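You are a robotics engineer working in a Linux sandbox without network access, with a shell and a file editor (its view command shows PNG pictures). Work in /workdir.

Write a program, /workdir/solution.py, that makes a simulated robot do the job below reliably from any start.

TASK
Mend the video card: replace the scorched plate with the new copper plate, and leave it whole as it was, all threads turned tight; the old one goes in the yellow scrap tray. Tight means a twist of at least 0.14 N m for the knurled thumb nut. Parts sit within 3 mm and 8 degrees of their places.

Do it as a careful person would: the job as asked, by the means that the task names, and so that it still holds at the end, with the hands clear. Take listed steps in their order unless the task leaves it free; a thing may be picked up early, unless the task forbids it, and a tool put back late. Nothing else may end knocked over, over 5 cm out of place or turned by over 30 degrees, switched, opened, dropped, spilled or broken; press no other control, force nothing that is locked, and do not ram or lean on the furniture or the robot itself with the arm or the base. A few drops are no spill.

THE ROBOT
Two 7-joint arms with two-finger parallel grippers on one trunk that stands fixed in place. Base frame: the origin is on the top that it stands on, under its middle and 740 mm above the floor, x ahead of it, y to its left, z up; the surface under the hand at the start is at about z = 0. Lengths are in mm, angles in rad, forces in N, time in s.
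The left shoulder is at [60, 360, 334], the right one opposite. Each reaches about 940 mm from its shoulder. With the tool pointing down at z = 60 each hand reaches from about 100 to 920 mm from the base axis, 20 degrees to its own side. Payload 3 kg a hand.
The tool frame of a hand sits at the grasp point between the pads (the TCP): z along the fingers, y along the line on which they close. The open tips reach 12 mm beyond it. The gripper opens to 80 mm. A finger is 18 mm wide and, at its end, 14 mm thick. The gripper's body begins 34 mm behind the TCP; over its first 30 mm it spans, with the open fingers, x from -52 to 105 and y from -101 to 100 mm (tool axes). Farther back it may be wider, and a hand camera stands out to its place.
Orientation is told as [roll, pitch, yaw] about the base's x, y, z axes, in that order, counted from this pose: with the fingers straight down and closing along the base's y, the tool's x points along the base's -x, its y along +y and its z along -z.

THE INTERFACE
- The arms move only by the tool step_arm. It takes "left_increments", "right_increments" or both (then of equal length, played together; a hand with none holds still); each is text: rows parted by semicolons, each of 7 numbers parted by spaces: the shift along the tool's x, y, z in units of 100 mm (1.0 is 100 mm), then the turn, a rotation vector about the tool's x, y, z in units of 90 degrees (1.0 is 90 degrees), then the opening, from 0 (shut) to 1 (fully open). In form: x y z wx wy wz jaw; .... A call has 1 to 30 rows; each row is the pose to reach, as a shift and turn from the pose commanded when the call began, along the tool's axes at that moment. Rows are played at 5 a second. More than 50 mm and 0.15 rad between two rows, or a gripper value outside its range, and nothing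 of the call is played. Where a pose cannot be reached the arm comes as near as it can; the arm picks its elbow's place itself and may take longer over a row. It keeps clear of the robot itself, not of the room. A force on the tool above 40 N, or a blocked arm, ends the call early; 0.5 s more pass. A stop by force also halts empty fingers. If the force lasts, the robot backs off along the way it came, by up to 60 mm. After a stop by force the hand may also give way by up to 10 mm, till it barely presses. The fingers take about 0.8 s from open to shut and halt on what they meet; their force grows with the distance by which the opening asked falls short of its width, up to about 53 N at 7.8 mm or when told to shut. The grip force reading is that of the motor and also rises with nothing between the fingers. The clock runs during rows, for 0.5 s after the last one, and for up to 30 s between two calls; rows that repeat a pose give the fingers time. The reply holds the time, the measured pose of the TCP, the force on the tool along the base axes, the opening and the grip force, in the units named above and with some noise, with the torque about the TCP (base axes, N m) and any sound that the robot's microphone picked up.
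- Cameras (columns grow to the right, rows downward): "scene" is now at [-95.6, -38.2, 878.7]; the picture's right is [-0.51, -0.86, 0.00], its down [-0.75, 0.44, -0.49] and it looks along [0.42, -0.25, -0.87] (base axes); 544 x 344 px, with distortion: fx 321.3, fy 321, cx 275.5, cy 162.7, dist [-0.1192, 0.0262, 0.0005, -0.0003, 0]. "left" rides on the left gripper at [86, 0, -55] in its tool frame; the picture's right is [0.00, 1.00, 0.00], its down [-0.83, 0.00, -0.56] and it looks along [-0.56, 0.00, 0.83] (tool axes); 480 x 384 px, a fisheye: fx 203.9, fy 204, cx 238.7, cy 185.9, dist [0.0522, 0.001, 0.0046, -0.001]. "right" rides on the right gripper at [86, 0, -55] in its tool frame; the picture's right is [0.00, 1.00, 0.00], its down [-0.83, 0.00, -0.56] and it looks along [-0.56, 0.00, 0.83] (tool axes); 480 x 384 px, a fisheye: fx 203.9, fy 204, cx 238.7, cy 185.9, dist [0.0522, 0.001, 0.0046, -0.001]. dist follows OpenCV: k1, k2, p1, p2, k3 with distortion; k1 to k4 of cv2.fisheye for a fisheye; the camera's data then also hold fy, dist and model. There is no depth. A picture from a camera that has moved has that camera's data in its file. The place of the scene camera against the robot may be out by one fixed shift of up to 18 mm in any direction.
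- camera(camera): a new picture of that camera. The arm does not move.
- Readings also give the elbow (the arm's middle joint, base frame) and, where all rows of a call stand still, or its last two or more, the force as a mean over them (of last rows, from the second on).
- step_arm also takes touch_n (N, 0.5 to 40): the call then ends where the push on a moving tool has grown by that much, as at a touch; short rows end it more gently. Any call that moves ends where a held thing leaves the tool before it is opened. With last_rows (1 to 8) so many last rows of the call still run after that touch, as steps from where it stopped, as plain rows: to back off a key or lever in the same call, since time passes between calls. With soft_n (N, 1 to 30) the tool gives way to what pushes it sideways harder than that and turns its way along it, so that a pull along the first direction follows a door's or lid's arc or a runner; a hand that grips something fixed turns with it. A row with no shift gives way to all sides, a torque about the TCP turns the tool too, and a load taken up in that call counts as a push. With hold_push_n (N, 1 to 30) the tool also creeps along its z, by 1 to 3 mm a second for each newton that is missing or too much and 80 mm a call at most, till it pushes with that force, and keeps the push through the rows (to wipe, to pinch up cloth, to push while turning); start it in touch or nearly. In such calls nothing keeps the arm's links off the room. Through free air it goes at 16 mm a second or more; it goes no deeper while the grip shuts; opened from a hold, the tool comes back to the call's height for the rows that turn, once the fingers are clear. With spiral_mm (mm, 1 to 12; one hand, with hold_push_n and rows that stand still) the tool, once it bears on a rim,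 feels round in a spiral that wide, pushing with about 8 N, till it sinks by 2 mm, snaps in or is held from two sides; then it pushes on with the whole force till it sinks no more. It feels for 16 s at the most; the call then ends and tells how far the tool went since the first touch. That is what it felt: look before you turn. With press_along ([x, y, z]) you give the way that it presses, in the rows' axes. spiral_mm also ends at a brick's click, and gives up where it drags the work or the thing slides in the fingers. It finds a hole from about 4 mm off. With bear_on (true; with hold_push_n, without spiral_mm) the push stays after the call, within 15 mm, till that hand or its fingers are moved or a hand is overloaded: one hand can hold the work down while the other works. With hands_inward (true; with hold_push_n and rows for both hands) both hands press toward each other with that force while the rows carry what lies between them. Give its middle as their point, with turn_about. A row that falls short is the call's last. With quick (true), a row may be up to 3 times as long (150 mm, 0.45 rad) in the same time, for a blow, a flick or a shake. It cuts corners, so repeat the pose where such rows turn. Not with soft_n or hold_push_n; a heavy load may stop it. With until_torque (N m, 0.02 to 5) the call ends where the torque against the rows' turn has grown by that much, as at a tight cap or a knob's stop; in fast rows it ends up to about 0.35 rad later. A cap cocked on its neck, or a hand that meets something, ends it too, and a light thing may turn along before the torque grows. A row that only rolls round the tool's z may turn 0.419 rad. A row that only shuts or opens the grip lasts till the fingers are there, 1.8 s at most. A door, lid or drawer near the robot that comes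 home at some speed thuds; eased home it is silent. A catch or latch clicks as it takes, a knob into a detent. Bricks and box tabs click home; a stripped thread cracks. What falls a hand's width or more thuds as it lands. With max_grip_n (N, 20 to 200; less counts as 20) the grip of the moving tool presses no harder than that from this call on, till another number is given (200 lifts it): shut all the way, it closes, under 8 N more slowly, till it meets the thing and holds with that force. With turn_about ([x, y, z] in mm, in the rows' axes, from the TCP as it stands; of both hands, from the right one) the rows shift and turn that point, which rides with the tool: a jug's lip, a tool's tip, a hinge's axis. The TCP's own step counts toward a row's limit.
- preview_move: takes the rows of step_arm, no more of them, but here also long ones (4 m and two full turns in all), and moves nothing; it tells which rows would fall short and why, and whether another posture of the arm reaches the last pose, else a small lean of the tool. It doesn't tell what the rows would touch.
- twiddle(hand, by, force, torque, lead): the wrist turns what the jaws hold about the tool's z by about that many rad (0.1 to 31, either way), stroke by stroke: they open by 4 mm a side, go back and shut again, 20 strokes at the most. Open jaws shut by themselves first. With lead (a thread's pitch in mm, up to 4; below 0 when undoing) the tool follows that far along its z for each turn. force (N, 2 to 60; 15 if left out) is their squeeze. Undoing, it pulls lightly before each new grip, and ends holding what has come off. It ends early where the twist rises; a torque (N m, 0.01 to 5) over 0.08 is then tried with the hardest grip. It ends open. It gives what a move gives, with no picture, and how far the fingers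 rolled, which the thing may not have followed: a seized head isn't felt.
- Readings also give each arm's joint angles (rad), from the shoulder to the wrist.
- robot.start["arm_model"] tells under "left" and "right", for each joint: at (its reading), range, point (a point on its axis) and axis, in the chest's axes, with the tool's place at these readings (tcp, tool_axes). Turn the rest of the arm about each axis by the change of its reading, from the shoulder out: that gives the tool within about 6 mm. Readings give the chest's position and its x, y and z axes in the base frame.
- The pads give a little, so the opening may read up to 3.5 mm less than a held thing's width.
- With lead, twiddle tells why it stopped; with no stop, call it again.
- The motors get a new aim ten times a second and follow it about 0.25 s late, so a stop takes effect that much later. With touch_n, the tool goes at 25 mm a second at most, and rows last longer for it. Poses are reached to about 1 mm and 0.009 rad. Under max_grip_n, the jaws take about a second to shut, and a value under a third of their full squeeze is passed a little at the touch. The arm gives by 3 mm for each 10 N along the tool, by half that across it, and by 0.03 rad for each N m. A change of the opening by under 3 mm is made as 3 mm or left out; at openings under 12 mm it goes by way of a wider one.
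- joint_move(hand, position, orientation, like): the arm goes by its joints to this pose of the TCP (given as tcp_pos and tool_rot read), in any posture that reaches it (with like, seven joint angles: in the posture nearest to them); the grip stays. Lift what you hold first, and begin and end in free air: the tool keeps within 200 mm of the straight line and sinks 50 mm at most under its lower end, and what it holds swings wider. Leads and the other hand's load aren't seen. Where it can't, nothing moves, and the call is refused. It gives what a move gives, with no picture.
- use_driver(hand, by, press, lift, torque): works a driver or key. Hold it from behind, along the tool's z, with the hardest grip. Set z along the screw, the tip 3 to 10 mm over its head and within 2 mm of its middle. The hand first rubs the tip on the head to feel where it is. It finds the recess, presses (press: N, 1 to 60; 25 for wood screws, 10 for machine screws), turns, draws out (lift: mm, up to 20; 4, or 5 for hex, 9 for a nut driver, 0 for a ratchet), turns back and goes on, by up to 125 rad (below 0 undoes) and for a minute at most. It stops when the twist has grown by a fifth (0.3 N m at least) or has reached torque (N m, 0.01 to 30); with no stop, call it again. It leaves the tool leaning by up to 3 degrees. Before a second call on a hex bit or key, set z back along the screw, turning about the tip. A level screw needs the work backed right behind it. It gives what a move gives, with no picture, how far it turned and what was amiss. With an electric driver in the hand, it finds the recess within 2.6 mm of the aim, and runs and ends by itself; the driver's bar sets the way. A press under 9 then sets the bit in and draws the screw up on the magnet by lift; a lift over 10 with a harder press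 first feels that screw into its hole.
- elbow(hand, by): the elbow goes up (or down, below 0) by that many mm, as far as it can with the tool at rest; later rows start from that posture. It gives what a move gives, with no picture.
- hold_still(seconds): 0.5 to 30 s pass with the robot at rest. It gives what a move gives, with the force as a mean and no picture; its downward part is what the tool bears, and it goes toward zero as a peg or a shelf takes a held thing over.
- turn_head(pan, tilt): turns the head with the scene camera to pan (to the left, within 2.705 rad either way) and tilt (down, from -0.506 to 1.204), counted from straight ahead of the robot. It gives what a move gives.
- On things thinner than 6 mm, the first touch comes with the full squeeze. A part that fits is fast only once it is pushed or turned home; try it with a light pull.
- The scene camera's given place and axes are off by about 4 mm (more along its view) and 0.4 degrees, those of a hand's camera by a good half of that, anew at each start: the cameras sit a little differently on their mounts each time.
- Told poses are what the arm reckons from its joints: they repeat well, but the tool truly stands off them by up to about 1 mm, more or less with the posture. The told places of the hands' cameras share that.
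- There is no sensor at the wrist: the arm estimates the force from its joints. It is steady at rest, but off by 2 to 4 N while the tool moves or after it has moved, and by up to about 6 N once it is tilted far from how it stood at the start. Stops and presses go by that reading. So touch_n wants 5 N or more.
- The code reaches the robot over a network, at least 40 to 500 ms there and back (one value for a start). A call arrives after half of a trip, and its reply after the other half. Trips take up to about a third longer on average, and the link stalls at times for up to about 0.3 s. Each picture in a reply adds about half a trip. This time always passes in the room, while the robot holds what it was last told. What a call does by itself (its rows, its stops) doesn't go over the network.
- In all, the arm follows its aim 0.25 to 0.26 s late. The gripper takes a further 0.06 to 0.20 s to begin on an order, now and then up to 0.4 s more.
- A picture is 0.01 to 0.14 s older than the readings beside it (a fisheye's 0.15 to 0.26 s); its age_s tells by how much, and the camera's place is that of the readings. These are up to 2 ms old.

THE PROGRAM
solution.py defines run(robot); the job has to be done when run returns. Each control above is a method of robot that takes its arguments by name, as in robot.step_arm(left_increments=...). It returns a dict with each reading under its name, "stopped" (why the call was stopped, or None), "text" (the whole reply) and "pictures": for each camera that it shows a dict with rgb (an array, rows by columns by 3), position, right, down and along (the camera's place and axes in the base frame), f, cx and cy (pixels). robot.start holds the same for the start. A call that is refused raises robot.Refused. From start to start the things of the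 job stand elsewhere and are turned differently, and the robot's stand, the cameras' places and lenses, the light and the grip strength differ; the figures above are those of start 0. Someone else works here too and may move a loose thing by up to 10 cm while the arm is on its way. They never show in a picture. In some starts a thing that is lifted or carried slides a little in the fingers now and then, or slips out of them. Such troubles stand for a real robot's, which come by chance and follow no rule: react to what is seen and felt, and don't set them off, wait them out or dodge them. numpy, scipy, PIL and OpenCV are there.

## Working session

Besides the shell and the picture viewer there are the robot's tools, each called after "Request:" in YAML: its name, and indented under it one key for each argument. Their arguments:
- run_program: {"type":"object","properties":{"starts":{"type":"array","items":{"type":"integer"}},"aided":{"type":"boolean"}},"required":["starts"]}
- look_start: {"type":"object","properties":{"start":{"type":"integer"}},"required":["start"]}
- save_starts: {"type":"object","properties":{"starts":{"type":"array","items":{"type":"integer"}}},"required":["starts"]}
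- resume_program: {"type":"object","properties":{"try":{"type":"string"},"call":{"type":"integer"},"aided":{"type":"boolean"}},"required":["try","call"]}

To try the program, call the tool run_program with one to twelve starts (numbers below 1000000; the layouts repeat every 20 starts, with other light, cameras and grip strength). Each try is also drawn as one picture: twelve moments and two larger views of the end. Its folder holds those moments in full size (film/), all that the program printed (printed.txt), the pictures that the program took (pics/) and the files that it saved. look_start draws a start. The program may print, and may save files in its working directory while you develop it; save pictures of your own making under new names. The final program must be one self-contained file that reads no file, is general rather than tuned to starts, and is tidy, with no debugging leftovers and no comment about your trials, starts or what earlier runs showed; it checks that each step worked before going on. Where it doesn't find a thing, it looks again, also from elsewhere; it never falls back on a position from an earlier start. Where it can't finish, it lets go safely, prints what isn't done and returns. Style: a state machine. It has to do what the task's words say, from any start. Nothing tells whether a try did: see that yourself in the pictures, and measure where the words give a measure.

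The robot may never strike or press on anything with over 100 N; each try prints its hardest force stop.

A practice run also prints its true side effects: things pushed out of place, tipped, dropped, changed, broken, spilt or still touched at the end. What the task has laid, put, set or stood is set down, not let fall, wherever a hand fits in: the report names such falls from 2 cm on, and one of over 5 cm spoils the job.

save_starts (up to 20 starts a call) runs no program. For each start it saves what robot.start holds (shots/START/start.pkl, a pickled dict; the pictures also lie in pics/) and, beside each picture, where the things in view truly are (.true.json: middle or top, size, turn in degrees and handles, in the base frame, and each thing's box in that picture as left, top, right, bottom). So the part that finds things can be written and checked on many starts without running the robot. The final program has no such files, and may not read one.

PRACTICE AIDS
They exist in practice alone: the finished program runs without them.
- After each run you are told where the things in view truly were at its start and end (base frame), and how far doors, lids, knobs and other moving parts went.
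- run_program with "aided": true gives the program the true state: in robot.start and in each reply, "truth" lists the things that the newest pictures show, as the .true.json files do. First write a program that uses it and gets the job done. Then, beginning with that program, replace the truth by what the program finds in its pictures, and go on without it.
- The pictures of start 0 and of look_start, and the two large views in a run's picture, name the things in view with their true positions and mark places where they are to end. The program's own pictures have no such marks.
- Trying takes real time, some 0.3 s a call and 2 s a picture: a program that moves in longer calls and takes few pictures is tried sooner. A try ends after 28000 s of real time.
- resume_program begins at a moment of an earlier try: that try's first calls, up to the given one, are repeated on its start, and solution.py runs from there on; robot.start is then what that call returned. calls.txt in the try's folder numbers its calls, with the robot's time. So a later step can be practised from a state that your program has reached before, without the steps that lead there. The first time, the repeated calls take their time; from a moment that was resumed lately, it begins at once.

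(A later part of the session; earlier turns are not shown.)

```bash
cd /workdir && cat src/60_handling.py
```

```text
# ----------------------------------------------------------------------------- looking round and handling parts

OVERVIEW_HEIGHT = 325.0
HAND_UNDERSIDE = np.vstack([grid((-30, 0, 30), np.linspace(-100, 100, 9), -34).reshape(-1, 3),
                            grid((-9, 9), (-40, -20, 20, 40), 12).reshape(-1, 3), [(87, 0, -41), (105, 0, -41)]])
DETOURS = [(0, 0), (4, 60), (4, -60), (8, 130), (8, -130)]
FIRM_HOLD = 2.5
STRAINING_TWIST = 0.6
RIM_DEPTH = 3.5
FINGER_ROOM = 2.4
STEEPEST_TOOL = 1.3
NUT_LIFT = 15.0
THREAD_PITCH = 0.7
FLAT_ANGLE = math.pi / 4
TURNING_GAP = 32.0
TURNINGS = [(0, 5, 0.0), (1, 4, 0.0), (3, 3, 0.0), (7, 2, 0.0), (10, 2, 0.2), (10, 2, -0.2),
            (17, 1, 0.0), (19, 1, 0.25), (19, 1, -0.25)]  # (cost, flats in a stroke, pitch)


def underside_with(part, grip):
    """The lowest points of the hand and of the part that it holds, in the tool's frame."""
    return np.vstack([HAND_UNDERSIDE, carry(inv(grip), part.kind.underside)])


def squared(held, grip):
    """How a part sits once the pads have shut on it: they leave it only its shift and turn in their plane."""
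    off = held @ grip
    return pose(off[:3, 3] * (1, 0, 1), turn_of(off) * (0, 1, 0)) @ inv(grip)


class Handling:
    """The working arm's skills: to look round, and to pick up, carry, set down, insert and turn parts."""

    def __init__(self, arm, room):
        self.arm, self.room = arm, room
        self.carried = None
        self.held, self.width, self.least_width = np.eye(4), 0.0, 0.0
        self.misses = []
        self.pocket = np.eye(4)
        self.chance = np.random.default_rng(0)
        self.variety = 0.0

    def varied(self, options):
        """Options by their cost, which after a trouble is shaken a little so that the next try differs."""
        return cheapest_first((cost + self.variety * self.chance.random(), *rest) for cost, *rest in options)

    def look_round(self, centre, height):
        """Views of a point from above it, or as near as the arm gets, with the hand turned four ways."""
        arm, options = self.arm, []
        yaw, offsets = yaw_of(arm.tool @ FINGERS_DOWN), (0, -40, 40, -90, 90, -150, 150)
        for x, y, turn, lift in itertools.product(offsets, offsets, (0, -1, 1), (0, 50)):
            tool = level(centre[0] + x, centre[1] + y, height + lift, yaw + turn) @ FINGERS_DOWN
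            options.append((math.hypot(x, y) * 25 / height + abs(turn) + lift / 5, [tool], None))
        arm.get_ready(self.varied(options), wanted=3)
        arm.set_jaw(80)
        views, stand = [arm.look()], arm.joints
        for turn in (1, 2, 3, -1, -2, -3):
            posture = stand + np.eye(7)[6] * turn * 1.35 * np.sign(stand[6] + 0.8)
            if len(views) < 4 and self.room.slack(arm.hand, posture, travelling=True) > 0 and arm.travel(posture):
                arm.set_jaw(80)
                views.append(arm.look())
        return views

    def is_at_pocket(self, tool):
        return gap(self.pocket, tool)[0] < 22

    def clears_rim(self, tool):
        """The plate's pocket has notches for the fingers in two sides; elsewhere they must stay above its rim."""
        local = inv(self.pocket) @ tool
        tips = carry(local, [(-9, 0, 12), (9, 0, 12)])
        return not self.is_at_pocket(tool) or abs(local[1, 1]) > 0.9 or tips[:, 2].min() > -RIM_DEPTH

    def may_end_at(self, tool):
        return self.clears_rim(tool) and tilt_of(tool) < STEEPEST_TOOL

    def opening_for(self, part, place, grip):
        """The widest opening that leaves the fingers room round a part, and how much room that is."""
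        width = part.kind.width_in(grip)
        openings = (part.kind.opening + width - part.kind.size[1], width + 10, width + 6)
        rooms = [min(self.room.finger_room(self.arm.hand, place @ grip, opening, part.name), (opening - width) / 2, 4)
                 for opening in openings]
        best = np.argmax(np.round(rooms, 1))
        return openings[best], rooms[best]

    def taking_cost(self, part, place, grip):
        """What speaks against taking a part there with a grip; inf if it can't be done. Troubles make it bolder."""
        hand, tool = self.arm.hand, place @ grip
        if not self.clears_rim(tool) or self.room.hand_slack([tool])[0] <= 0:
            return math.inf
        want = max(0.0, FINGER_ROOM - self.opening_for(part, place, grip)[1])
        misses = sum(np.less(gap(tool, missed), (4, 0.1)).all() for missed in self.misses)
        if misses > 2 or want > FINGER_ROOM + min(1.0, self.variety / 8):
            return math.inf
        return 8 * want + 14 * misses if self.room.can_reach(hand, way_up(hand, tool)[::-1]) else math.inf

    def takes_easily(self, part, place, grip):
        return self.room.hand_slack([place @ grip])[0] > 2 * AMPLE_SLACK and self.taking_cost(part, place, grip) < 5

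    def choices(self, part, grips, targets, start=None):
        """Grips and targets that the hand has room for, as (cost, want of room, grip, target, first and last pose)."""
        for grip_cost, grip in grips:
            first = part.place @ grip if start is None else start
            grip_cost += self.taking_cost(part, part.place, grip) if start is None else 0.0
            if grip_cost == math.inf:
                continue
            lasts = [target @ grip for _, target in targets]
            for (target_cost, target), last, slack in zip(targets, lasts, self.room.hand_slack(lasts)):
                want = max(0.0, AMPLE_SLACK - slack)
                if slack > (0 if start is None else -4) and self.may_end_at(last):
                    yield grip_cost + target_cost + want + 3 * gap(first, last)[1], want, grip, target, first, last

    def skims(self, part, grips, targets, start=None):
        """The ways to bring a part low over the table, from where it lies or from a tool's pose that holds it."""
        room, hand = self.room, self.arm.hand
        choices = [(cost + detour_cost, detour, *rest) for cost, *rest in self.choices(part, grips, targets, start)
                   for detour_cost, detour in DETOURS]
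        for cost, detour, want, grip, target, first, last in self.varied(choices)[:2500]:
            chord = last[:2, 3] - first[:2, 3]
            aside = np.array([-chord[1], chord[0]]) * detour / max(norm(chord), 60)
            way = room.skim([first, shifted(blend(first, last, 0.5), *aside), last], underside_with(part, grip))
            if room.tall_slack(carry_each(way, carry(inv(grip), part.kind.body)), -2.0).min() > 0:
                lead_in = way_up(hand, first)[::-1] if start is None else [first]
                yield cost - want, lead_in + way + way_up(hand, last), (grip, target, way)

    def way_down(self, part, grip, tool):
        """Poses from the height of travel down to a tool's; near the table they keep a held part straight."""
        above = self.room.skim([tool], underside_with(part, grip))[0]
        rise = TRAVEL_HEIGHT - above[2, 3]
        return [raised(self.arm.hand, above, rise * share) for share in (1, 0.6, 0.3) if rise > 0] + [above, tool]

    def can_come_down(self, part, grip, tool):
        with self.room.carrying(part.kind, grip):
            return self.room.can_reach(self.arm.hand, self.way_down(part, grip, tool))

    def grips_for(self, part, targets):
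        """The grips with which a part can come down on one of the targets."""
        return [grip for _, grip in part.kind.grips
                if any(self.may_end_at(target @ grip) and self.can_come_down(part, grip, target @ grip)
                       for _, target in targets)]

    def lifts(self, part, grips, targets):
        """The ways to lift a part high, with grips that can come down on a target from there."""
        usable = []
        for cost, _, grip, target, first, last in self.varied(self.choices(part, grips, targets))[:600]:
            if not any(grip is known for known in usable) and self.can_come_down(part, grip, last):
                usable.append(grip)
                lead_in = way_up(self.arm.hand, first)[:0:-1]
                yield cost, lead_in + self.way_down(part, grip, first)[::-1], (grip, target, None)

    def confirm(self, part, within=7.0):
        """Looks whether a part lies where it is thought to, and notes its exact place."""
        place, quality = part.kind.fit([self.arm.look()], part.place)
        distance, angle = gap(place, part.place)
        if quality < part.kind.sure or distance > within or angle > 0.15:
            raise Trouble(f'the {part.name} is not where it was')
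        if distance > part.kind.blur:
            part.place = place

    def straddle(self, part, grip):
        """From above a part, brings the open fingers round it. A first touch may be just a swing of the reading."""
        arm, kind = self.arm, part.kind
        arm.hover(part.place @ grip, kind.depth + 22, jaw=kind.opening / 80, rest=2)
        self.confirm(part)
        target, self.width = part.place @ grip, kind.width_in(grip)
        self.least_width = min(self.width, kind.size[1]) - 5
        opening = self.opening_for(part, part.place, grip)[0]
        arm.hover(target, kind.depth + 10, jaw=opening / 80, rest=3 * (opening != kind.opening))
        if not any(arm.hover(target, 0, speed=15, rest=1, touch_n=7) for _ in range(2)):
            self.misses.append(target)
            raise Trouble(f'the fingers met something at the {part.name}')
        arm.settle(target, close=0.5)

    def holds(self):
        return self.least_width < self.arm.width < self.width + 0.8

    def shut_on(self, part):
        """Shuts the fingers on a part; where they meet the pocket's rim, they try a little higher."""
        arm, opening = self.arm, self.arm.width
        for _ in range(4):
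            if arm.shut():
                if not self.is_at_pocket(arm.tool) or arm.width < self.width - 0.1:
                    break
            arm.set_jaw(opening)
            arm.move(shifted(arm.aim, z=0.6), rest=2)
        if not self.holds():
            self.misses.append(arm.aim)
            arm.set_jaw(opening)
            raise Trouble(f'the fingers missed the {part.name}')

    def fetch(self, part, targets, spare=False):
        """Picks a part up with a grip that lets it be brought to one of the targets; gives how far it slid."""
        arm, grips = self.arm, part.kind.grips + part.kind.spare_grips * spare
        self.room.low.pop(part.name, None)
        try:
            try:
                grip = arm.get_ready(self.skims(part, grips, targets))[0]
            except NoWay:
                grip = arm.get_ready(self.lifts(part, grips, targets))[0]
            self.straddle(part, grip)
            self.shut_on(part)
        finally:
            part.put(part.place)
        return self.take_hold(part, grip)

    def take_hold(self, part, grip):
        """Notes how a part that the fingers have shut on sits, and lifts it; gives how far it slid."""
        self.held = squared(inv(self.arm.tool) @ part.place, grip)
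        self.carried, part.fitted = part, False
        del self.room.low[part.name]
        return self.lift()

    def clear_pose(self):
        """The pose straight above the tool's in which the held part is clear of what is round it."""
        return self.room.skim([self.arm.aim], underside_with(self.carried, inv(self.held)))[0]

    def lift(self):
        """Lifts the held part clear, or lets it be if it is caught; gives how far it slid."""
        arm, part, start = self.arm, self.carried, self.arm.aim
        arm.move(self.clear_pose(), speed=25, rest=1, touch_n=14, max_grip_n=FULL_GRIP)
        if arm.stopped and self.holds():
            arm.lower(arm.aim[2, 3] - start[2, 3] + 1)
            self.release()
            raise Trouble(f'the {part.name} does not come away')
        self.check_hold()
        return self.slide()

    def check_hold(self):
        part = self.carried
        part.place = self.arm.tool @ self.held
        if not self.holds():
            self.carried = None
            raise Trouble(f'the {part.name} slipped out of the fingers')

    def hanging(self):
        """How the held part would sit had it slid down to the fingers' tips."""
        return inv(self.arm.tool) @ shifted(self.arm.tool @ self.held, z=-self.carried.kind.depth)

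    def allow_for(self, held):
        """Notes that the held part sits otherwise, and lifts it straight up till it is clear again."""
        self.held = held
        self.arm.move(self.clear_pose(), speed=25, rest=2)
        self.check_hold()

    def slide(self):
        """Looks at the held part and notes how it sits; gives how far it has slid, inf where that doesn't show."""
        kind = self.carried.kind
        place, quality = kind.fit_held(self.arm.look(), self.arm.tool @ self.held)
        held = squared(inv(self.arm.tool) @ place, inv(self.held))
        slid = norm(carry(held, kind.underside) - carry(self.held, kind.underside), axis=-1).max()
        if quality < kind.sure or gap(held, self.held)[0] > kind.depth:
            held, slid = self.hanging(), math.inf
        if slid > FIRM_HOLD:
            self.allow_for(held)
        return slid

    def bring(self, targets):
        """Carries the held part to above one of the targets, and gives that."""
        arm, part, grip = self.arm, self.carried, inv(self.held)
        try:
            _, target, way = arm.way_on(self.skims(part, [(0, grip)], targets, arm.aim))
        except NoWay:
            arm.rise()
            self.check_hold()
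            ways = ((cost, self.way_down(part, grip, target @ grip) + way_up(arm.hand, target @ grip), target)
                    for cost, target in targets if self.may_end_at(target @ grip))
            try:
                with self.room.carrying(part.kind, grip):
                    target = arm.get_ready(self.varied(ways))
            finally:
                self.check_hold()
            way = self.room.skim([target @ grip], underside_with(part, grip))
        arrived = arm.move(*way, speed=110, rest=2)
        self.check_hold()
        if not arrived:
            self.allow_for(self.hanging())
            raise Trouble(f'the {part.name} was held up on its way')
        return target

    def height_over(self, target):
        return (self.arm.tool @ self.held)[2, 3] - target[2, 3]

    def set_down(self, target):
        """Lowers the held part till it stands on something, and lets go."""
        arm = self.arm
        height = self.height_over(target)
        touched = arm.lower(max(height + 15, arm.aim[2, 3] - 5), 6, free=height - 10)
        self.check_hold()
        if not touched or self.height_over(target) > 11:
            self.room.low[f'blocked {len(self.room.low)}'] = Box(target, self.carried.kind.size)
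            raise Trouble(f'the {self.carried.name} did not come to stand')
        self.release()

    def open_fingers(self):
        """Opens the fingers clear of whatever may be between them."""
        if self.arm.jaw * 80 < self.width + 5:
            self.arm.set_jaw(max(self.arm.width, self.width) + 8)

    def release(self):
        arm, part = self.arm, self.carried
        part.put(arm.tool @ self.held)
        self.carried = None
        arm.set_jaw(part.kind.opening)
        arm.rise(speed=70, rest=2)

    def insert(self, target, entry, play):
        """Lowers the held part into a seat that begins so high above its target; if it isn't home, lifts it out."""
        arm, part = self.arm, self.carried
        ready = shifted(target, z=entry + 4) @ inv(self.held)
        arm.move(shifted(ready, z=4), ready, speed=40, rest=1, touch_n=7)
        arm.settle(ready, lever=part.kind.size[0] / 2)
        if not arm.lower(min(entry + 8, 12)):
            arm.lower(entry - 4, free=entry - 18)
        self.check_hold()
        if self.height_over(target) > play:
            arm.feel_round(3)
            if abs(arm.twist) > STRAINING_TWIST:
                arm.give_way()
                arm.lower(4)
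            self.check_hold()
        if self.height_over(target) > play:
            self.lift()
            raise Trouble(f'the {part.name} does not go into its place')

    def take_up_turning(self, nut, way):
        """Brings the open fingers round a nut with the most room to turn; gives the grip and the stroke."""
        options = []
        for (cost, flats, pitch), yaw in itertools.product(TURNINGS, np.linspace(0, 2 * math.pi, 48, endpoint=False)):
            grip, stroke = grip_pose(yaw, NUT.depth, 0, pitch), way * flats * FLAT_ANGLE
            tool = nut.place @ grip
            turning = [tool] + rolled(tool, stroke)
            want = max(0.0, AMPLE_SLACK - self.room.hand_slack(turning).min())
            turning = turning[:-1:2] + turning[-1:]
            path = way_up(self.arm.hand, tool)[:0:-1] + turning + turning[-2::-1]
            way_off = turning[1:] + way_up(self.arm.hand, shifted(turning[-1], z=NUT_LIFT)) if way < 0 else []
            options.append((cost + want, path + way_off, (grip, stroke)))
        grip, stroke = self.arm.get_ready(self.varied(options))
        self.straddle(nut, grip)
        return grip, stroke

    def rolled_from(self, start, stroke):
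        """How far the tool stands from the start of a stroke, clockwise."""
        return wrap(yaw_of(start) - yaw_of(self.arm.aim) - stroke / 2) + stroke / 2

    def turn(self, nut, start, stroke, squeeze):
        """Shuts the fingers on a nut and turns it as far as its thread leads.

        Gives the start of the next stroke, moved to where the nut has drawn the hand, and whether this one was whole.
        """
        arm, top = self.arm, nut.place[2, 3]
        rise = np.clip(top - stroke * THREAD_PITCH / (2 * math.pi), NUT_TOP, NUT_LOOSE_TOP) - top
        tools = [start] + rolled(start, stroke, rise)
        if squeeze == FULL_GRIP:
            arm.play([(start, 0.0)], max_grip_n=SOFT_GRIP)
        whole = arm.play([(tool, 0.0) for tool in tools + tools[-1:]], max_grip_n=squeeze)
        if whole and not self.holds():
            raise Trouble(f'the fingers missed the {nut.name}')
        rise *= np.clip(self.rolled_from(start, stroke) / stroke, 0, 1)
        nut.put(shifted(nut.place, z=rise))
        return shifted(start, *np.clip(0.4 * (arm.tool - start)[:2, 3], -0.6, 0.6), rise), whole

    def wind_back(self, start, stroke):
        """Opens the fingers and rolls back to the start of a stroke."""
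        for _ in range(3):
            tools = [self.arm.aim] + rolled(start, self.rolled_from(start, stroke))[::-1] + [start]
            if self.arm.play([(tool, TURNING_GAP / 80) for tool in tools]):
                return
        raise Trouble('the hand was held up at the nut')
```

Request:
resume_program:
  try: "036_start122"
  call: 395
  aided: true

```text
start 122: the program ran to its end; ended at 1208 s after 234 calls; force stops 1, the hardest at 40 N; side effects: none; picture: runs/037_start122/film.png
truly, at the start (base frame, mm): copper plate middle [218.0, -487.0, 16.0], turned -87.0 degrees; wide heat sink middle [245.0, -280.0, 30.0], turned -90.0 degrees; card fan middle [245.0, -247.0, 42.0], turned -90.0 degrees; card fan middle [245.0, -313.0, 42.0], turned -90.0 degrees; fan shroud middle [245.0, -280.0, 37.0], turned -90.0 degrees; knurled thumb nut middle [245.0, -194.0, 64.0], turned -90.0 degrees; knurled thumb nut middle [245.0, -366.0, 64.0], turned -90.0 degrees; yellow scrap tray top [366.0, -568.0, 4.0], turned 90.0 degrees; video card leaflet middle [576.0, -216.0, 133.0], turned -107.0 degrees; yellow scrap tray middle [366.0, -568.0, 12.0], turned -90.0 degrees; plate holder middle [219.0, -526.0, 7.0], turned -87.0 degrees
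truly, at the end (base frame, mm): copper plate middle [245.0, -280.0, 17.0], turned -90.0 degrees; wide heat sink middle [245.0, -280.0, 30.0], turned -90.0 degrees; card fan middle [245.0, -248.0, 42.0], turned -90.0 degrees; card fan middle [245.0, -313.0, 42.0], turned -90.0 degrees; fan shroud middle [244.0, -281.0, 38.0], turned -90.0 degrees; knurled thumb nut middle [245.0, -194.0, 64.0], turned -55.0 degrees; knurled thumb nut middle [259.0, -673.0, 12.0], turned -45.0 degrees; scorched plate middle [367.0, -568.0, 7.0], turned -90.0 degrees; yellow scrap tray top [366.0, -568.0, 4.0], turned 90.0 degrees; video card leaflet middle [576.0, -216.0, 133.0], turned -107.0 degrees; plate holder middle [219.0, -526.0, 7.0], turned -87.0 degrees; green keycap middle [235.0, 190.0, 6.0], turned -4.0 degrees; red keycap middle [285.0, 189.0, 6.0], turned -94.0 degrees; yellow scrap tray middle [366.0, -568.0, 12.0], turned -90.0 degrees; white keycap middle [339.0, 192.0, 6.0], turned -83.0 degrees; orange keycap middle [287.0, 242.0, 6.0], turned -4.0 degrees
['right_tcp_pos', 'right_tool_rot', 'right_force', 'right_mean force', 'right_moment', 'right_grip_width', 'right_grip_force', 'right_joint angles', 'right_elbow']
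open -6 -6 -7 -6 -7 -6 -5 -5 t932.7
shut w 19.9 26.1 24 -15 -15 t938.3
  0 w 20.1 g 27.2 Mz 17 | -14 2 2 -38 16 t945.4
  1 w 19.9 g 26.6 Mz 20 | -2 2 -5 2 -21 t952.4
  2 w 19.4 g 24.3 Mz 7 | 16 -6 -11 -1 6 t959.5
  3 w 18.5 g 25.3 Mz -6 | -8 5 24 24 8 t967.1
  4 w 19.0 g 28.0 Mz 22 | -7 -10 24 -20 -2 t974.0
  5 w 19.4 g 29.1 Mz 51 | 14 3 -13 -1 12 t981.1
  6 w 19.7 g 26.6 Mz -6 | 15 -9 0 11 -11 t988.7
  7 w 19.9 g 27.2 Mz 11 | 0 -12 13 -12 9 t995.8
  8 w 20.1 g 27.9 Mz 7 | -7 6 1 -34 28 t1002.8
  9 w 19.9 g 27.8 Mz 39 | 10 -30 -6 32 -16 t1009.8
open -22 -21 -20 -21 -22 -19 -20 -22 -21 t1021.2 [0.01, 0.307, 0.941, 2.735, 2.302, -0.333, -0.871]
open -2 -1 -1 0 -1 -1 -2 -1 t1032.8
shut w 18.9 26.5 9 -7 14 t1038.4
  0 w 19.4 g 28.3 Mz 37 | -7 -16 29 3 12 t1045.5
  1 w 19.6 g 29.8 Mz -13 | -5 13 -14 -1 13 t1052.8
  2 w 19.9 g 27.3 Mz 1 | -10 -30 10 -16 -20 t1060.5
  3 w 20.1 g 27.6 Mz 15 | -27 15 -6 7 12 t1067.5
  4 w 19.9 g 27.2 Mz 21 | 9 -11 14 -5 25 t1074.5
  5 w 19.4 g 25.2 Mz -10 | -15 13 8 -22 1 t1081.5
  6 w 18.5 g 25.3 Mz -4 | -6 4 -12 12 14 t1089.1
  7 w 19.0 g 28.4 Mz 25 | 0 0 30 -9 -9 t1096.0
  8 w 19.4 g 29.1 Mz 39 | 2 -13 7 -7 -12 t1103.2
open -1 -1 -2 -3 -1 -2 -3 -2 -2 t1114.5 [0.377, 0.243, 0.489, 2.669, 2.712, -0.279, 1.513]
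open -13 -13 -14 -14 -14 -14 -14 -15 t1126.4
shut w 18.5 43.8 7 -2 3 t1131.8
  0 w 18.5 g 43.3 Mz 6 | 32 8 13 -18 -1 t1138.9
  1 w 18.5 g 43.6 Mz 42 | 15 10 -13 0 -11 t1145.9
  2 w 18.5 g 44.3 Mz 66 | 59 11 9 13 14 t1152.8
  3 w 18.9 g 44.3 Mz 71 | 24 -1 -6 38 9 t1160.0
  4 w 19.2 g 44.0 Mz 19 | 3 -15 1 -6 14 t1167.2
  5 w 19.6 g 43.9 Mz 52 | 49 -7 -6 56 -6 t1174.2
  6 w 19.7 g 43.9 Mz 43 | 48 44 -3 50 41 t1181.2
  7 w 19.9 g 43.9 Mz 6 | -32 -36 -16 36 -17 t1188.5
  8 w 20.1 g 43.8 Mz -8 | -5 -37 22 -26 23 t1195.5
open 0 1 1 1 1 0 1 0 2 t1207.8 [0.136, 0.276, 0.799, 2.714, 2.424, -0.307, 1.056]
```

```bash
cd /workdir && cat src/40_arm.py
```

```text
# ----------------------------------------------------------------------------- moving an arm

REST = np.array([-1.2, -0.15, 0.0, 1.9, 0.0, 1.8, -0.8])
ROLL_STEP = 0.4
TURN_STEP = 0.14
HOP = 0.4
SOFT_GRIP = 20
FULL_GRIP = 200
GIVE_PER_NEWTON = 0.15
GIVE_PER_TWIST = 0.03


class Trouble(Exception):
    """A step did not work out; the job looks again and tries anew."""


class NoWay(Trouble):
    """The arm can't get to where it is needed."""


class Bumped(Trouble):
    """The arm has met something on a way that seemed free."""


def rows_text(start, rows):
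    """(pose, opening) rows as the robot takes them, with turns that count on past a half turn."""
    lines, before = [], np.zeros(3)
    for tool, jaw in rows:
        step = inv(start) @ tool
        turn = turn_of(step)
        axis = turn / max(norm(turn), 1e-9)
        before = min((turn, turn - 2 * math.pi * axis), key=lambda choice: norm(choice - before))
        lines.append(' '.join('%.5f' % value for value in (*step[:3, 3] / 100, *before / (math.pi / 2), jaw)))
    return '; '.join(lines)


def rolled(tool, angle, rise=0.0):
    """Close poses that turn the tool clockwise about the upright through its grasp point while it rises."""
    axis, step = (np.array([0.0, 0.0, 1.0]), ROLL_STEP) if tilt_of(tool) < 0.05 else (-tool[2, :3], TURN_STEP)
    count = math.ceil(abs(angle) / step)
    return [shifted(tool @ pose(turn=axis * angle * i / count), z=rise * i / count) for i in range(1, count + 1)]


class Arm:
    """One arm: its readings, the pose it was last told, its camera and its moves."""

    def __init__(self, robot, hand, room):
        self.robot, self.hand, self.room = robot, hand, room
        self.take(robot.start)
        self.aim = self.tool.copy()
        self.jaw = min(1.0, self.width / 80)
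        self.lens_shift, self.calibrated = np.zeros(6), False
        self.whites = [white_of(robot.start['pictures'][hand])]

    def take(self, reply):
        def reading(name):
            return np.array(reply[f'{self.hand}_{name}'], float)

        self.stopped = reply['stopped']
        self.tool = pose(reading('tcp_pos'), Rotation.from_euler('xyz', reading('tool_rot')).as_rotvec()) @ FINGERS_DOWN
        self.force = reading('mean force' if f'{self.hand}_mean force' in reply else 'force')
        self.twist = reading('moment')[2]
        self.width = float(reading('grip_width'))
        self.joints = self.room.joints[self.hand] = reading('joint angles')

    def look(self):
        picture = self.robot.camera(camera=self.hand)['pictures'][self.hand]
        if self.tool[2, 3] > UNSEEN_HEIGHT:
            self.whites.append(white_of(picture))
        return View(picture, self.lens_shift, self.tool, self.width, np.median(self.whites, 0))

    def play(self, rows, **options):
        """Plays (pose, opening) rows; tells whether the arm got to the last one."""
        for first in range(0, len(rows), 30):
            part = rows[first:first + 30]
            self.take(self.robot.step_arm(**{self.hand + '_increments': rows_text(self.aim, part)}, **options))
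            self.aim, self.jaw = part[-1]
            distance, angle = gap(self.aim, self.tool)
            if self.stopped or distance > 6 or angle > 0.06:
                self.aim = self.tool.copy()
                return False
        return True

    def move(self, *path, speed=120.0, jaw=None, rest=0, **options):
        jaw = self.jaw if jaw is None else jaw
        tools = densify([self.aim, *path], speed / 5, TURN_STEP)
        return self.play([(tool, jaw) for tool in tools + tools[-1:] * rest], **options)

    def set_jaw(self, width, **options):
        return self.play([(self.aim, min(1.0, width / 80))] * 3, **options)

    def shut(self):
        """Shuts the fingers, softly at first: if one of them meets a fixed thing early, the arm has time to give."""
        return self.set_jaw(0, max_grip_n=SOFT_GRIP) and self.set_jaw(0, max_grip_n=FULL_GRIP)

    def settle(self, target, lever=10.0, close=0.35):
        """Corrects the aim till the tool stands at a pose that it is near, coming down on it each time."""
        for _ in range(5):
            miss = inv(self.tool) @ target
            ends = np.array([(-lever, 0, 0), (lever, 0, 0)])
            if norm((carry(miss, ends) - ends) * (1, 1, 0.6), axis=-1).max() < close:
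                return
            aim = self.aim @ blend(np.eye(4), miss, 0.65)
            if not self.move(shifted(aim, z=4), aim, speed=40, rest=1):
                raise Trouble('the hand did not get to its place')

    def lower(self, depth, force=5.0, free=0.0):
        """Goes straight down till it touches, slowly after the stretch that should be free; tells whether it did."""
        for stretch, speed in ((free, 16), (depth - max(free, 0.0), 8)):
            if stretch > 0:
                self.move(shifted(self.aim, z=-stretch), speed=speed, touch_n=force)
                if self.stopped:
                    return True
        return False

    def feel_round(self, radius, force=5.0):
        """Bears down and feels round in a spiral for the opening that the held thing fits."""
        down = self.aim[2, :3] * -1
        self.play([(self.aim, self.jaw)] * 3, hold_push_n=force, spiral_mm=radius, press_along=down.tolist())
        self.aim = self.tool.copy()

    def give_way(self):
        """Eases a strain on the tool by going where it is pushed and twisted."""
        for _ in range(3):
            x, y = self.tool[:2, 3]
            turned = level(x, y, 0, GIVE_PER_TWIST * self.twist) @ shifted(self.tool, -x, -y)
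            self.move(shifted(turned, *GIVE_PER_NEWTON * self.force[:2]), rest=2)
            self.aim = self.tool.copy()

    def hover(self, tool, rise, **options):
        """Goes up or down to a height over a pose."""
        now = self.aim[2, 3] - tool[2, 3]
        rises = np.linspace(now, rise, 2 + int(abs(rise - now) / 22))[1:]
        return self.move(*(raised(self.hand, tool, height) for height in rises), **options)

    def rise(self, height=TRAVEL_HEIGHT, **options):
        if self.aim[2, 3] < height - 1:
            self.hover(self.aim, height - self.aim[2, 3], **options)

    def can_follow(self, path):
        rows = densify([self.aim, *path], 400, 1.5)
        if len(rows) > 30:
            rows = rows[:3] + rows[3:-3:math.ceil((len(rows) - 6) / 24)] + rows[-3:]
        text = rows_text(self.aim, [(tool, self.jaw) for tool in rows])
        return 'would fall short' not in self.robot.preview_move(**{self.hand + '_increments': text})['text']

    def hop(self, joints):
        tool = tool_pose(self.hand, joints)
        angles = Rotation.from_matrix((tool @ FINGERS_DOWN)[:3, :3]).as_euler('xyz')
        try:
            self.take(self.robot.joint_move(hand=self.hand, position=tool[:3, 3].tolist(),
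                                            orientation=angles.tolist(), like=joints.tolist()))
        except self.robot.Refused:
            return False
        arrived = not self.stopped and gap(tool, self.tool)[0] < 6
        self.aim = tool if arrived else self.tool.copy()
        if self.stopped:
            raise Bumped('the arm met something on its way')
        return arrived and norm(np.subtract(*link_frames([joints, self.joints])[0]), axis=-1).max() < 35

    def travel(self, goal, seeds=(0, 1, 2)):
        """Goes to a posture through free air, in hops short enough to keep to the route; tells whether it got there."""
        for seed in seeds:
            route = self.room.route(self.hand, self.joints, goal, seed)
            if route is None:
                continue
            hops = []
            for a, b in zip([self.joints] + route, route):
                count = max(1, math.ceil(np.abs((b - a) * JOINT_WEIGHTS).max() / HOP))
                hops += [a + (b - a) * i / count for i in range(1, count + 1)]
            if all(self.hop(joints) for joints in hops):
                return True
        return False

    def stand_by(self):
        self.rise()
        return self.travel(REST)

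    def get_ready(self, options, wanted=6):
        """Travels to the start of the best (cost, path, detail) option that it can follow; gives the detail.

        After one that fails it tries those in other postures first, and narrow routes last.
        """
        self.rise()
        plans, unreached = self.room.plans(self.hand, options, wanted), []
        for _ in range(min(6, len(plans))):
            posture, path, detail = plans.pop(0)
            if not self.travel(posture, seeds=(0, 1)):
                unreached.append((posture, path, detail))
            elif self.can_follow(path):
                return detail
            plans.sort(key=lambda plan: np.abs((plan[0] - posture) * JOINT_WEIGHTS).max() < 0.5)
        for posture, path, detail in unreached:
            if self.travel(posture, seeds=(2,)) and self.can_follow(path):
                return detail
        raise NoWay('the arm found no way')

    def way_on(self, options):
        """The detail of the best option that the arm can follow as it stands."""
        for _, path, detail in self.room.plans(self.hand, options, 3, from_here=True)[:8]:
            if self.can_follow(path):
                return detail
        raise NoWay('the arm found no way on')
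```

```bash
cd /workdir && grep -il "crack\|stripp" runs/*/*.txt 2>/dev/null | head; echo ---; grep -l twiddle dev/*.py runs/*/calls.txt 2>/dev/null | head -20; echo ---; ls runs | head -50 | tr '\n' ' '; echo; grep -h "is tight with" runs/03[3-6]*/printed.txt | awk '{print $7}' | sort | uniq -c
```

```text
---
dev/ex2.py
runs/005_start7/calls.txt
runs/006_start7/calls.txt
---
002_start15 003_start4 004_start7 005_start7 006_start7 007_start11 007_start7 008_start11 008_start7 009_start12 009_start5 009_start7 009_start8 010_start18 010_start27 010_start32 011_start32 012_start32 013_start0 013_start11 013_start13 013_start15 013_start16 013_start17 013_start18 013_start19 013_start4 013_start5 014_start18 015_start4 015_start5 016_start0 016_start13 016_start15 016_start19 016_start4 016_start5 017_start0 017_start15 017_start16 017_start18 018_start0 018_start1 019_start0 020_start0 021_start0 022_start0 022_start5 023_start0 023_start5 
      2 0.18
      2 0.19
      4 0.20
      3 0.21
      3 0.22
      5 0.23
      7 0.24
      6 0.25
      5 0.26
      4 0.27
      1 0.28
      2 0.29
      3 0.30
      2 0.31
      3 0.33
      2 0.34
      1 0.35
      2 0.36
      1 0.37
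      2 0.41
      1 0.52
```

```bash
cd /workdir && cat dev/tail.py dev/tr.py; python3 dev/tr.py 036_start122 2>/dev/null | tail -120 | cut -c1-200
```

```text
# ---- development tracing
import pickle, time, traceback
np.set_printoptions(linewidth=220, suppress=True, precision=2)
FITS, LOG, TR = [], [], open('trace.txt', 'w')
def rep(m): return np.r_[m[:3, 3], np.degrees(turn_of(m))].round(2)
def trace(*a): print(*a, file=TR, flush=True)
class Spy:
    def __init__(self, robot):
        self.r, self.start, self.Refused, self.n, self.clock, self.truth = robot, robot.start, robot.Refused, 0, 0, {}
        self.cpu = time.process_time()
    def __getattr__(self, name):
        f = getattr(self.r, name)
        def call(**k):
            self.n += 1
            if self.clock > TIME_CAP: raise SystemError('time cap')
            t_before = self.clock + time.process_time() - self.cpu
            try: r = f(**k)
            except self.Refused as e:
                trace('   #%d' % self.n, name, 'REFUSED', np.array(k.get('like', [])), np.array(k.get('position', [])), str(e)[:200]); raise
            self.clock = r.get('clock', self.clock); self.cpu = time.process_time()
            T = r.get('truth') or []
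            T = [t for t in (T if isinstance(T, list) else T['things']) if 'centre' in t]
            if name == 'camera':
                arm = JOB.arms.get(k['camera'])
                LOG.append(dict(n=self.n, cam=k['camera'], pic=r['pictures'][k['camera']], truth=T, state=STATE[0], tool=arm and arm.tool.copy(), width=arm and arm.width, shift=arm and arm.lens_shift.copy(), white=arm and np.median(arm.whites, 0)))
                trace('   #%d picture %d' % (self.n, len(LOG) - 1), '; '.join('%s %s y%s t%s' % (t['name'].split()[0] if 'plate' in t['name'] else t['name'].split()[-1], t['centre'], t['yaw'], t['tilt']) for t in T if any(w in t['name'] for w in WATCH[0])))
            elif name == 'preview_move':
                if 'short' in r['text']: trace('   #%d preview' % self.n, r['text'][:230])
            else:
                h = k.get('hand') or ('left' if 'left_increments' in k else 'right')
                opt = {a: b for a, b in k.items() if 'incr' not in a and a not in ('hand', 'position', 'orientation', 'like', 'press_along')}
                rows = k.get(h + '_increments', '').count(';') + 1
                extra = ' | '.join(l for l in r['text'].split('\n') if not l.startswith(('left', 'right', 'chest', 'head', 'clock')))[:260]
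                trace('   #%d t%.0f %s %s' % (self.n, self.clock, h[0], 'rows%d' % rows if name == 'step_arm' else name), opt or '', r[h + '_tcp_pos'], r[h + '_tool_rot'], 'F', r[h + '_force'], 'Mz', r[h + '_moment'][2], 'w', r[h + '_grip_width'], np.array(r[h + '_joint angles']), 'dev %.2f' % np.abs(np.array(k['like']) - r[h + '_joint angles']).max() if name == 'joint_move' else '', extra)
            return r
        return call
STATE, WATCH = [''], [()]
def wrap_method(cls, name, before=None, after=None):
    f = getattr(cls, name)
    def g(self, *a, **k):
        if before: before(self, *a, **k)
        t0 = time.process_time()
        r = f(self, *a, **k)
        if after: after(self, r, time.process_time() - t0, *a, **k)
        return r
    setattr(cls, name, g)
for _s in State:
    if hasattr(Job, _s.name.lower()):
        def _b(self, _s=_s):
            STATE[0] = _s.name; trace('==', _s.name, self.part and self.part.name, self.arm.hand, 't%.0f' % self.robot.clock)
            if _s.name == 'RECOVER': return
            WATCH[0] = ('nut',) if 'NUT' in _s.name else ('shroud', 'sink', 'fan') if 'COOLER' in _s.name else ('scorched', 'tray') if 'OLD' in _s.name else ('copper',) if 'NEW' in _s.name else ()
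        wrap_method(Job, _s.name.lower(), _b)
KINDS = {id(v): k for k, v in globals().items() if isinstance(v, Kind)}
wrap_method(Kind, 'fit', after=lambda s, r, t, views, place, *a, **k: (trace('  fit', KINDS[id(s)], len(views), rep(r[0]), 'q%.2f' % r[1], 'moved', rep(inv(place) @ r[0])), FITS.append((KINDS[id(s)], len(LOG), len(views), place, a, r))))
wrap_method(Room, 'plans', after=lambda s, r, t, *a, **k: trace('  plans', len(r), '%.1fs' % t, *([r[0][0], 'slack %.1f' % s.slack_along(a[0], [r[0][0]], r[0][1][:1] + densify(r[0][1], 30, 0.3))[0]] if r else [])))
wrap_method(Handling, 'slide', after=lambda s, r, t: trace('  slide %.2f' % r, rep(s.held)))
wrap_method(Handling, 'insert', after=lambda s, r, t, target, *a: trace('  insert', True, 'over %.2f' % s.height_over(target), rep(inv(target) @ s.arm.tool @ s.held)))
wrap_method(Job, 'calibrate', after=lambda s, r, t, *a: trace('  calibrated', r is not None and rep(r), s.arm.lens_shift * [1, 1, 1, 1000, 1000, 1000]))
wrap_method(Job, 'ease', after=lambda s, r, t, h: trace('  ease', h, round(r, 1), '%.1fs' % t))
_leaf = find_leaflet
def find_leaflet(views, card):
    r = _leaf(views, card); trace('  leaflet', None if r is None else rep(r @ level(0, 96.5))); return r
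_print = print
def print(*a, **k):
    _print(*a, **k)
    if 'file' not in k: _print('PRINT', *a, file=TR, flush=True)
def run(robot):
    global JOB
    spy = Spy(robot); JOB = Job(spy)
    try: JOB.run()
    except Exception:
        trace(traceback.format_exc()); _print(traceback.format_exc()[-600:])
    finally:
        pickle.dump(LOG, open('log.pkl', 'wb')); pickle.dump(FITS, open('fits.pkl', 'wb')); _print('end t%.0f calls %d' % (spy.clock, spy.n))
MOST_TROUBLES_IN_A_STEP = 8
TIME_CAP = 3000
import sys,re
# tr.py RUN [from] : compact trace
L=open(f'/workdir/runs/{sys.argv[1]}/trace.txt').read().split('\n'); out=[]; last=None
a=int(sys.argv[2]) if len(sys.argv)>2 else 0; b=int(sys.argv[3]) if len(sys.argv)>3 else len(L)
for i,l in enumerate(L):
    if not a<=i+1<=b: continue
    if l.startswith('=='): out.append('\n%d %s'%(i+1,l[3:].replace(' nut','').replace('right','r').replace('left','l')))
    elif l.startswith('PRINT'): out.append(' !'+re.sub(r'Trouble at "[^"]*": ','',l[6:]))
    elif l.startswith('  slide'): out.append(' slide%s'%l.split()[1])
    elif l.startswith('  insert'): out.append(' insert %s %s'%(l.split()[1],l.split()[3]))
    elif l.startswith('  plans 0'): out.append(' noplan')
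    elif ' preview' in l: out.append(' short')
    elif ' picture' in l:
        t=re.findall(r'nut \[([^\]]*)\] y(\S*) t(\d+)',l); t=['(%s y%s t%s)'%(c.replace('.0','').replace(' ',''),y.replace('.0',''),k) for c,y,k in t if not (c.endswith('64.0') and k=='0')]
        if t and t!=last: out.append(' p%s%s'%(l.split()[2],''.join(t))); last=t
    elif re.match(r'  fit \S+ 1 ',l): m=re.match(r'  fit (\S+) 1 \[([^\]]*)\] (q\S+)',l); v=[float(x) for x in m.group(2).split()]; out.append(' %s[%.1f %.1f %.1f]%s'%(m.group(1)[0],*v[:3],m.group(3)))
    elif 'force on the tool' in l and 'touch_n' not in l: out.append(' FORCE@%d'%(i+1))
print(''.join(out))

1 SURVEY None r t0
53 UNDO_NUT first r t64 N[245.5 -367.3 76.0]q1.00 FORCE@76 p9(245,-367,89 y-76 t0) N[245.2 -368.8 101.0]q0.79 slide1.71
132 PARK_NUT first r t304 p10(259,-673,12 y-45 t0) N[259.3 -674.0 24.0]q0.94
143 UNDO_NUT second r t333 N[246.5 -195.9 76.0]q0.81 p12(245,-194,88 y7 t0)(259,-673,12 y-45 t0) N[245.0 -194.4 100.1]q1.00 slide0.41
184 PARK_NUT second r t439 p13(172,-86,12 y22 t0)(259,-673,12 y-45 t0) N[173.4 -87.2 24.0]q1.00
193 PARK_COOLER shroud r t453 S[246.2 -281.0 52.0]q0.86 S[246.6 -280.5 105.5]q0.99 slide0.89 S[351.8 -282.0 29.0]q0.99
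224 PARK_COOLER heat sink r t500 short short S[246.3 -280.6 48.0]q0.82 S[246.3 -281.1 105.8]q0.95 slide1.71 S[368.3 -102.8 28.0]q0.93
268 SCRAP_OLD_PLATE scorched plate r t570 O[245.9 -280.1 20.0]q0.97 O[246.6 -280.6 45.3]q1.00 slide1.21 T[366.4 -568.6 24.0]q1.00 O[368.0 -568.4 10.0]q1.00
294 FIT_NEW_PLATE copper plate r t606 N[219.5 -487.5 19.0]q1.00 N[219.2 -487.4 54.8]q1.00 slide0.40 N[245.6 -281.5 65.3]q1.00 slide0.70 insert True 1.11 N[247.0 -280.5 20.0]q0.98
329 SEAT_COOLER heat sink r t655 S[368.6 -102.8 28.0]q0.91 S[367.8 -103.4 66.3]q0.92 slide1.33 S[247.9 -280.4 105.0]q0.87 slide1.16 insert True 0.16 S[246.6 -281.2 48.0]q0.84
363 SEAT_COOLER shroud r t721 S[352.2 -281.4 29.0]q0.94 S[352.6 -281.4 67.7]q1.00 slide1.55 S[246.6 -281.2 106.3]q1.00 slide1.60 insert True -0.04 S[246.3 -281.4 52.0]q0.99
397 SET_NUT second r t767 N[174.6 -86.8 24.0]q1.00 p37(172,-86,50 y22 t0)(259,-673,12 y-45 t0) N[172.1 -86.2 63.1]q0.95 slide1.74 p38(247,-195,88 y52 t0)(259,-673,12 y-45 t0) N[246.9 -196.2 101.7]q1.0
428 TIGHTEN_NUT second r t811 N[246.2 -195.0 81.0]q1.00 !The second nut is tight with 0.25 N m.
470 SET_NUT first r t921 p41(259,-673,12 y-45 t0) N[258.9 -674.4 24.0]q0.91 p42(258,-673,50 y-46 t0) N[259.5 -673.4 62.9]q0.95 slide1.00 p43(245,-368,89 y-76 t0) N[246.1 -369.8 101.6]q1.00 slide1.03 i
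503 TIGHTEN_NUT first r t970 N[246.3 -367.5 81.0]q0.94 !The first nut is tight with 0.24 N m.
588 INSPECT None r t1218 !The card is mended.
```

```bash
cd /workdir && grep -n -i "twiddle" -A1 runs/005_start7/calls.txt runs/006_start7/calls.txt | cut -c1-400 | head -30; echo; cat runs/005_start7/printed.txt | cut -c1-400 | tail -40; echo; cat runs/006_start7/printed.txt | cut -c1-400 | tail -40
```

```text
runs/005_start7/calls.txt:21:21 51.0 s twiddle
runs/005_start7/calls.txt-22-22 51.2 s camera
runs/005_start7/calls.txt:23:23 82.2 s twiddle
runs/005_start7/calls.txt-24-24 82.4 s camera
runs/005_start7/calls.txt:25:25 114.3 s twiddle
runs/005_start7/calls.txt-26-26 114.5 s camera
runs/005_start7/calls.txt:27:27 147.0 s twiddle
runs/005_start7/calls.txt-28-28 147.2 s camera
runs/005_start7/calls.txt:29:29 179.3 s twiddle
runs/005_start7/calls.txt-30-30 179.5 s camera
runs/005_start7/calls.txt:31:31 211.8 s twiddle
runs/005_start7/calls.txt-32-32 212.1 s camera
runs/005_start7/calls.txt:33:33 229.1 s twiddle
runs/005_start7/calls.txt-34-34 229.3 s camera
--
runs/006_start7/calls.txt:21:21 51.0 s twiddle
runs/006_start7/calls.txt-22-22 51.2 s camera
runs/006_start7/calls.txt:23:23 82.2 s twiddle
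runs/006_start7/calls.txt-24-24 82.4 s camera
runs/006_start7/calls.txt:25:25 114.3 s twiddle
runs/006_start7/calls.txt-26-26 114.5 s camera
runs/006_start7/calls.txt:27:27 147.0 s twiddle
runs/006_start7/calls.txt-28-28 147.2 s camera
runs/006_start7/calls.txt:29:29 179.3 s twiddle
runs/006_start7/calls.txt-30-30 179.5 s camera
runs/006_start7/calls.txt:31:31 211.8 s twiddle
runs/006_start7/calls.txt-32-32 212.1 s camera
runs/006_start7/calls.txt:33:33 229.1 s twiddle
runs/006_start7/calls.txt-34-34 231.2 s step_arm

right_mean force: [-0.16, 0.74, 0.35]
right_moment: [-0.15, 0.01, 0.05]
right_grip_width: 32.0
right_grip_force: 0.1
right_joint angles: [-0.143, 0.384, 1.117, 2.733, -1.025, 0.403, -2.81]
right_elbow: [221.0, -308.1, 614.1]
chest position: [-0.1, -0.1, 334.2]
chest axes: [[1.0, 0.0, 0.0], [0.0, 1.0, 0.0], [0.0, 0.0, 1.0]]
head pan, tilt: [0.096, 1.213]
fingers rolled: -6.283
strokes: 3 31.8224995136261
['stopped', 'text', 'clock', 'left_tcp_pos', 'left_tool_rot', 'left_force', 'left_mean force', 'left_moment', 'left_grip_width', 'left_grip_force', 'left_joint angles', 'left_elbow', 'right_tcp_pos', 'right_tool_rot', 'right_force', 'right_mean force', 'right_moment', 'right_grip_width', 'right_grip_force', 'right_joint angles', 'right_elbow', 'chest position', 'chest axes', 'head pan, tilt', 'fin
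   T knurled thumb nut [195.0, 156.0, 64.0] -90.0 0 [52.0, 76.0] [20.0, 20.0, 24.0]
   T knurled thumb nut [195.0, -16.0, 68.0] -88.0 0 [56.0, 80.0] [20.0, 20.0, 24.0]
clock: 229.1
left_tcp_pos: [613.0, 190.4, 363.6]
left_tool_rot: [0.0, 0.0, 0.0]
left_force: [0.3, 0.5, 0.3]
left_moment: [-0.1, -0.01, 0.02]
left_grip_width: 80.0
left_grip_force: 0.1
left_joint angles: [0.22, 0.072, 0.08, 1.899, -0.007, 1.173, 0.302]
left_elbow: [159.9, 331.0, 643.0]
right_tcp_pos: [194.8, -16.3, 79.3]
right_tool_rot: [0.01, 0.012, -1.02]
right_force: [0.3, 1.3, 0.4]
right_moment: [-0.18, -0.07, 0.05]
right_grip_width: 20.0
right_grip_force: 25.6
right_joint angles: [-0.271, 0.466, 1.229, 2.726, -1.105, 0.485, -3.295]
right_elbow: [241.2, -329.9, 604.1]
chest position: [-0.1, -0.1, 334.2]
chest axes: [[1.0, 0.0, 0.0], [0.0, 1.0, 0.0], [0.0, 0.0, 1.0]]
head pan, tilt: [0.096, 1.213]
fingers rolled: -3.665
strokes: 2
stopped: it has come off its thread and is still held 16.637797117233276
['stopped', 'text', 'clock', 'left_tcp_pos', 'left_tool_rot', 'left_force', 'left_moment', 'left_grip_width', 'left_grip_force', 'left_joint angles', 'left_elbow', 'right_tcp_pos', 'right_tool_rot', 'right_force', 'right_moment', 'right_grip_width', 'right_grip_force', 'right_joint angles', 'right_elbow', 'chest position', 'chest axes', 'head pan, tilt', 'fingers rolled', 'strokes', 'truth', 'pict
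   T knurled thumb nut [195.0, 156.0, 64.0] -90.0 0 [52.0, 76.0] [20.0, 20.0, 24.0]
   T knurled thumb nut [195.0, -16.0, 74.0] 122.0 1 [62.0, 87.0] [20.0, 20.0, 24.0]

right_moment: [-0.03, -0.06, 0.14]
right_grip_width: 20.0
right_grip_force: 42.0
right_joint angles: [-0.524, 1.332, 1.396, 2.67, -1.627, 1.271, -3.632]
right_elbow: [370.1, -445.1, 395.1]
right joints allow a turn about the tool's z of: [5.585, 0.0]
chest position: [-0.1, -0.1, 334.2]
chest axes: [[1.0, 0.0, 0.0], [0.0, 1.0, 0.0], [0.0, 0.0, 1.0]]
head pan, tilt: [0.096, 1.213]
stops so far: 1, the hardest at 40 N
stopped in row 2 (right hand): the force on the tool changed by as much as was asked; the commanded pose now lies on the row's line, as far along as the tool got
touch t 234.7 cmd [197.  -14.   74.4] [ 0.012  0.004 -0.515] is [197.0, -14.0, 74.4] [0.012, 0.004, -0.515] F [-0.4, 0.5, 1.0] M [-0.03, -0.06, 0.14] w 20.0 42.0 q [-0.524, 1.332, 1.396, 2.67, -1.627, 1.271, -3.632]
parked t 237.3 cmd [300. -16.  60.] [-0.  0.  0.] is [198.3, -13.6, 74.4] [0.011, 0.003, -0.506] F [-0.5, 0.2, 0.5] M [-0.03, -0.11, 0.13] w 36.1 0.0 q [-0.508, 1.244, 1.388, 2.669, -1.588, 1.19, -3.643]
   T knurled thumb nut [195.0, 156.0, 64.0] -90.0 0 [52.0, 76.0] [20.0, 20.0, 24.0]
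   T knurled thumb nut [266.0, -82.0, 9.0] -70.0 90 [-4.0, 22.0] [20.0, 20.0, 24.0]
shut t 244.1 cmd [195. 156.  68.] [ 0.   0.  -0.8] is [192.7, 188.3, 43.9] [0.015, 0.014, -1.312] F [-0.3, 0.7, 0.1] M [-0.04, -0.08, 0.11] w 0.0 0.0 q [0.11, 1.438, 1.323, 2.042, -1.581, 1.281, -2.831]
turned t 246.3 cmd [195.  156.   68.4] [ 0.     0.    -3.083] is [190.0, 189.4, 43.7] [0.019, 0.0, -0.499] F [-5.8, 4.4, 0.5] M [-0.25, -0.14, -0.01] w 0.0 0.1 q [0.115, 1.44, 1.323, 2.039, -1.581, 1.281, -3.643]
   T knurled thumb nut [195.0, 156.0, 64.0] -90.0 0 [52.0, 76.0] [20.0, 20.0, 24.0]
   T knurled thumb nut [266.0, -82.0, 9.0] -70.0 90 [-4.0, 22.0] [20.0, 20.0, 24.0]
STOP stopped in row 3 (right hand): the force on the tool passed its limit at 64 N (the readings are from after the stop); the commanded pose is now the measured one
back t 251.2 cmd [213.7 188.1  43.3] [-7.000e-03  3.000e-03 -3.093e+00] is [213.7, 188.1, 43.3] [-0.007, 0.003, -3.093] F [-1.6, 1.2, 0.7] M [-0.1, -0.21, 0.07] w 32.0 0.1 q [0.089, 1.449, 1.326, 2.016, -1.569, 1.293, -1.101]
real 9.470021486282349
shut t 252.9 cmd [213.7 188.1  43.3] [-7.000e-03  3.000e-03 -3.093e+00] is [213.9, 188.1, 43.2] [-0.007, 0.008, -3.1] F [-1.1, 1.2, 0.7] M [-0.1, -0.17, 0.07] w 0.0 23.9 q [0.091, 1.445, 1.325, 2.016, -1.573, 1.293, -1.091]
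Traceback (most recent call last):
  File "solution.py", line 112, in run
    a.go([195, 156, z - 0.2], down(1.2), astep=0.4, max_grip_n=30)
    ~~~~^^^^^^^^^^^^^^^^^^^^^^^^^^^^^^^^^^^^^^^^^^^^^^^^^^^^^^^^^^
  File "solution.py", line 70, in go
    s.r = s.robot.step_arm(**{s.hand + '_increments': s.text(part)}, **kw)
          ~~~~~~~~~~~~~~~~^^^^^^^^^^^^^^^^^^^^^^^^^^^^^^^^^^^^^^^^^^^^^^^^
Refused: row 1 steps farther than a row can; nothing moved
```

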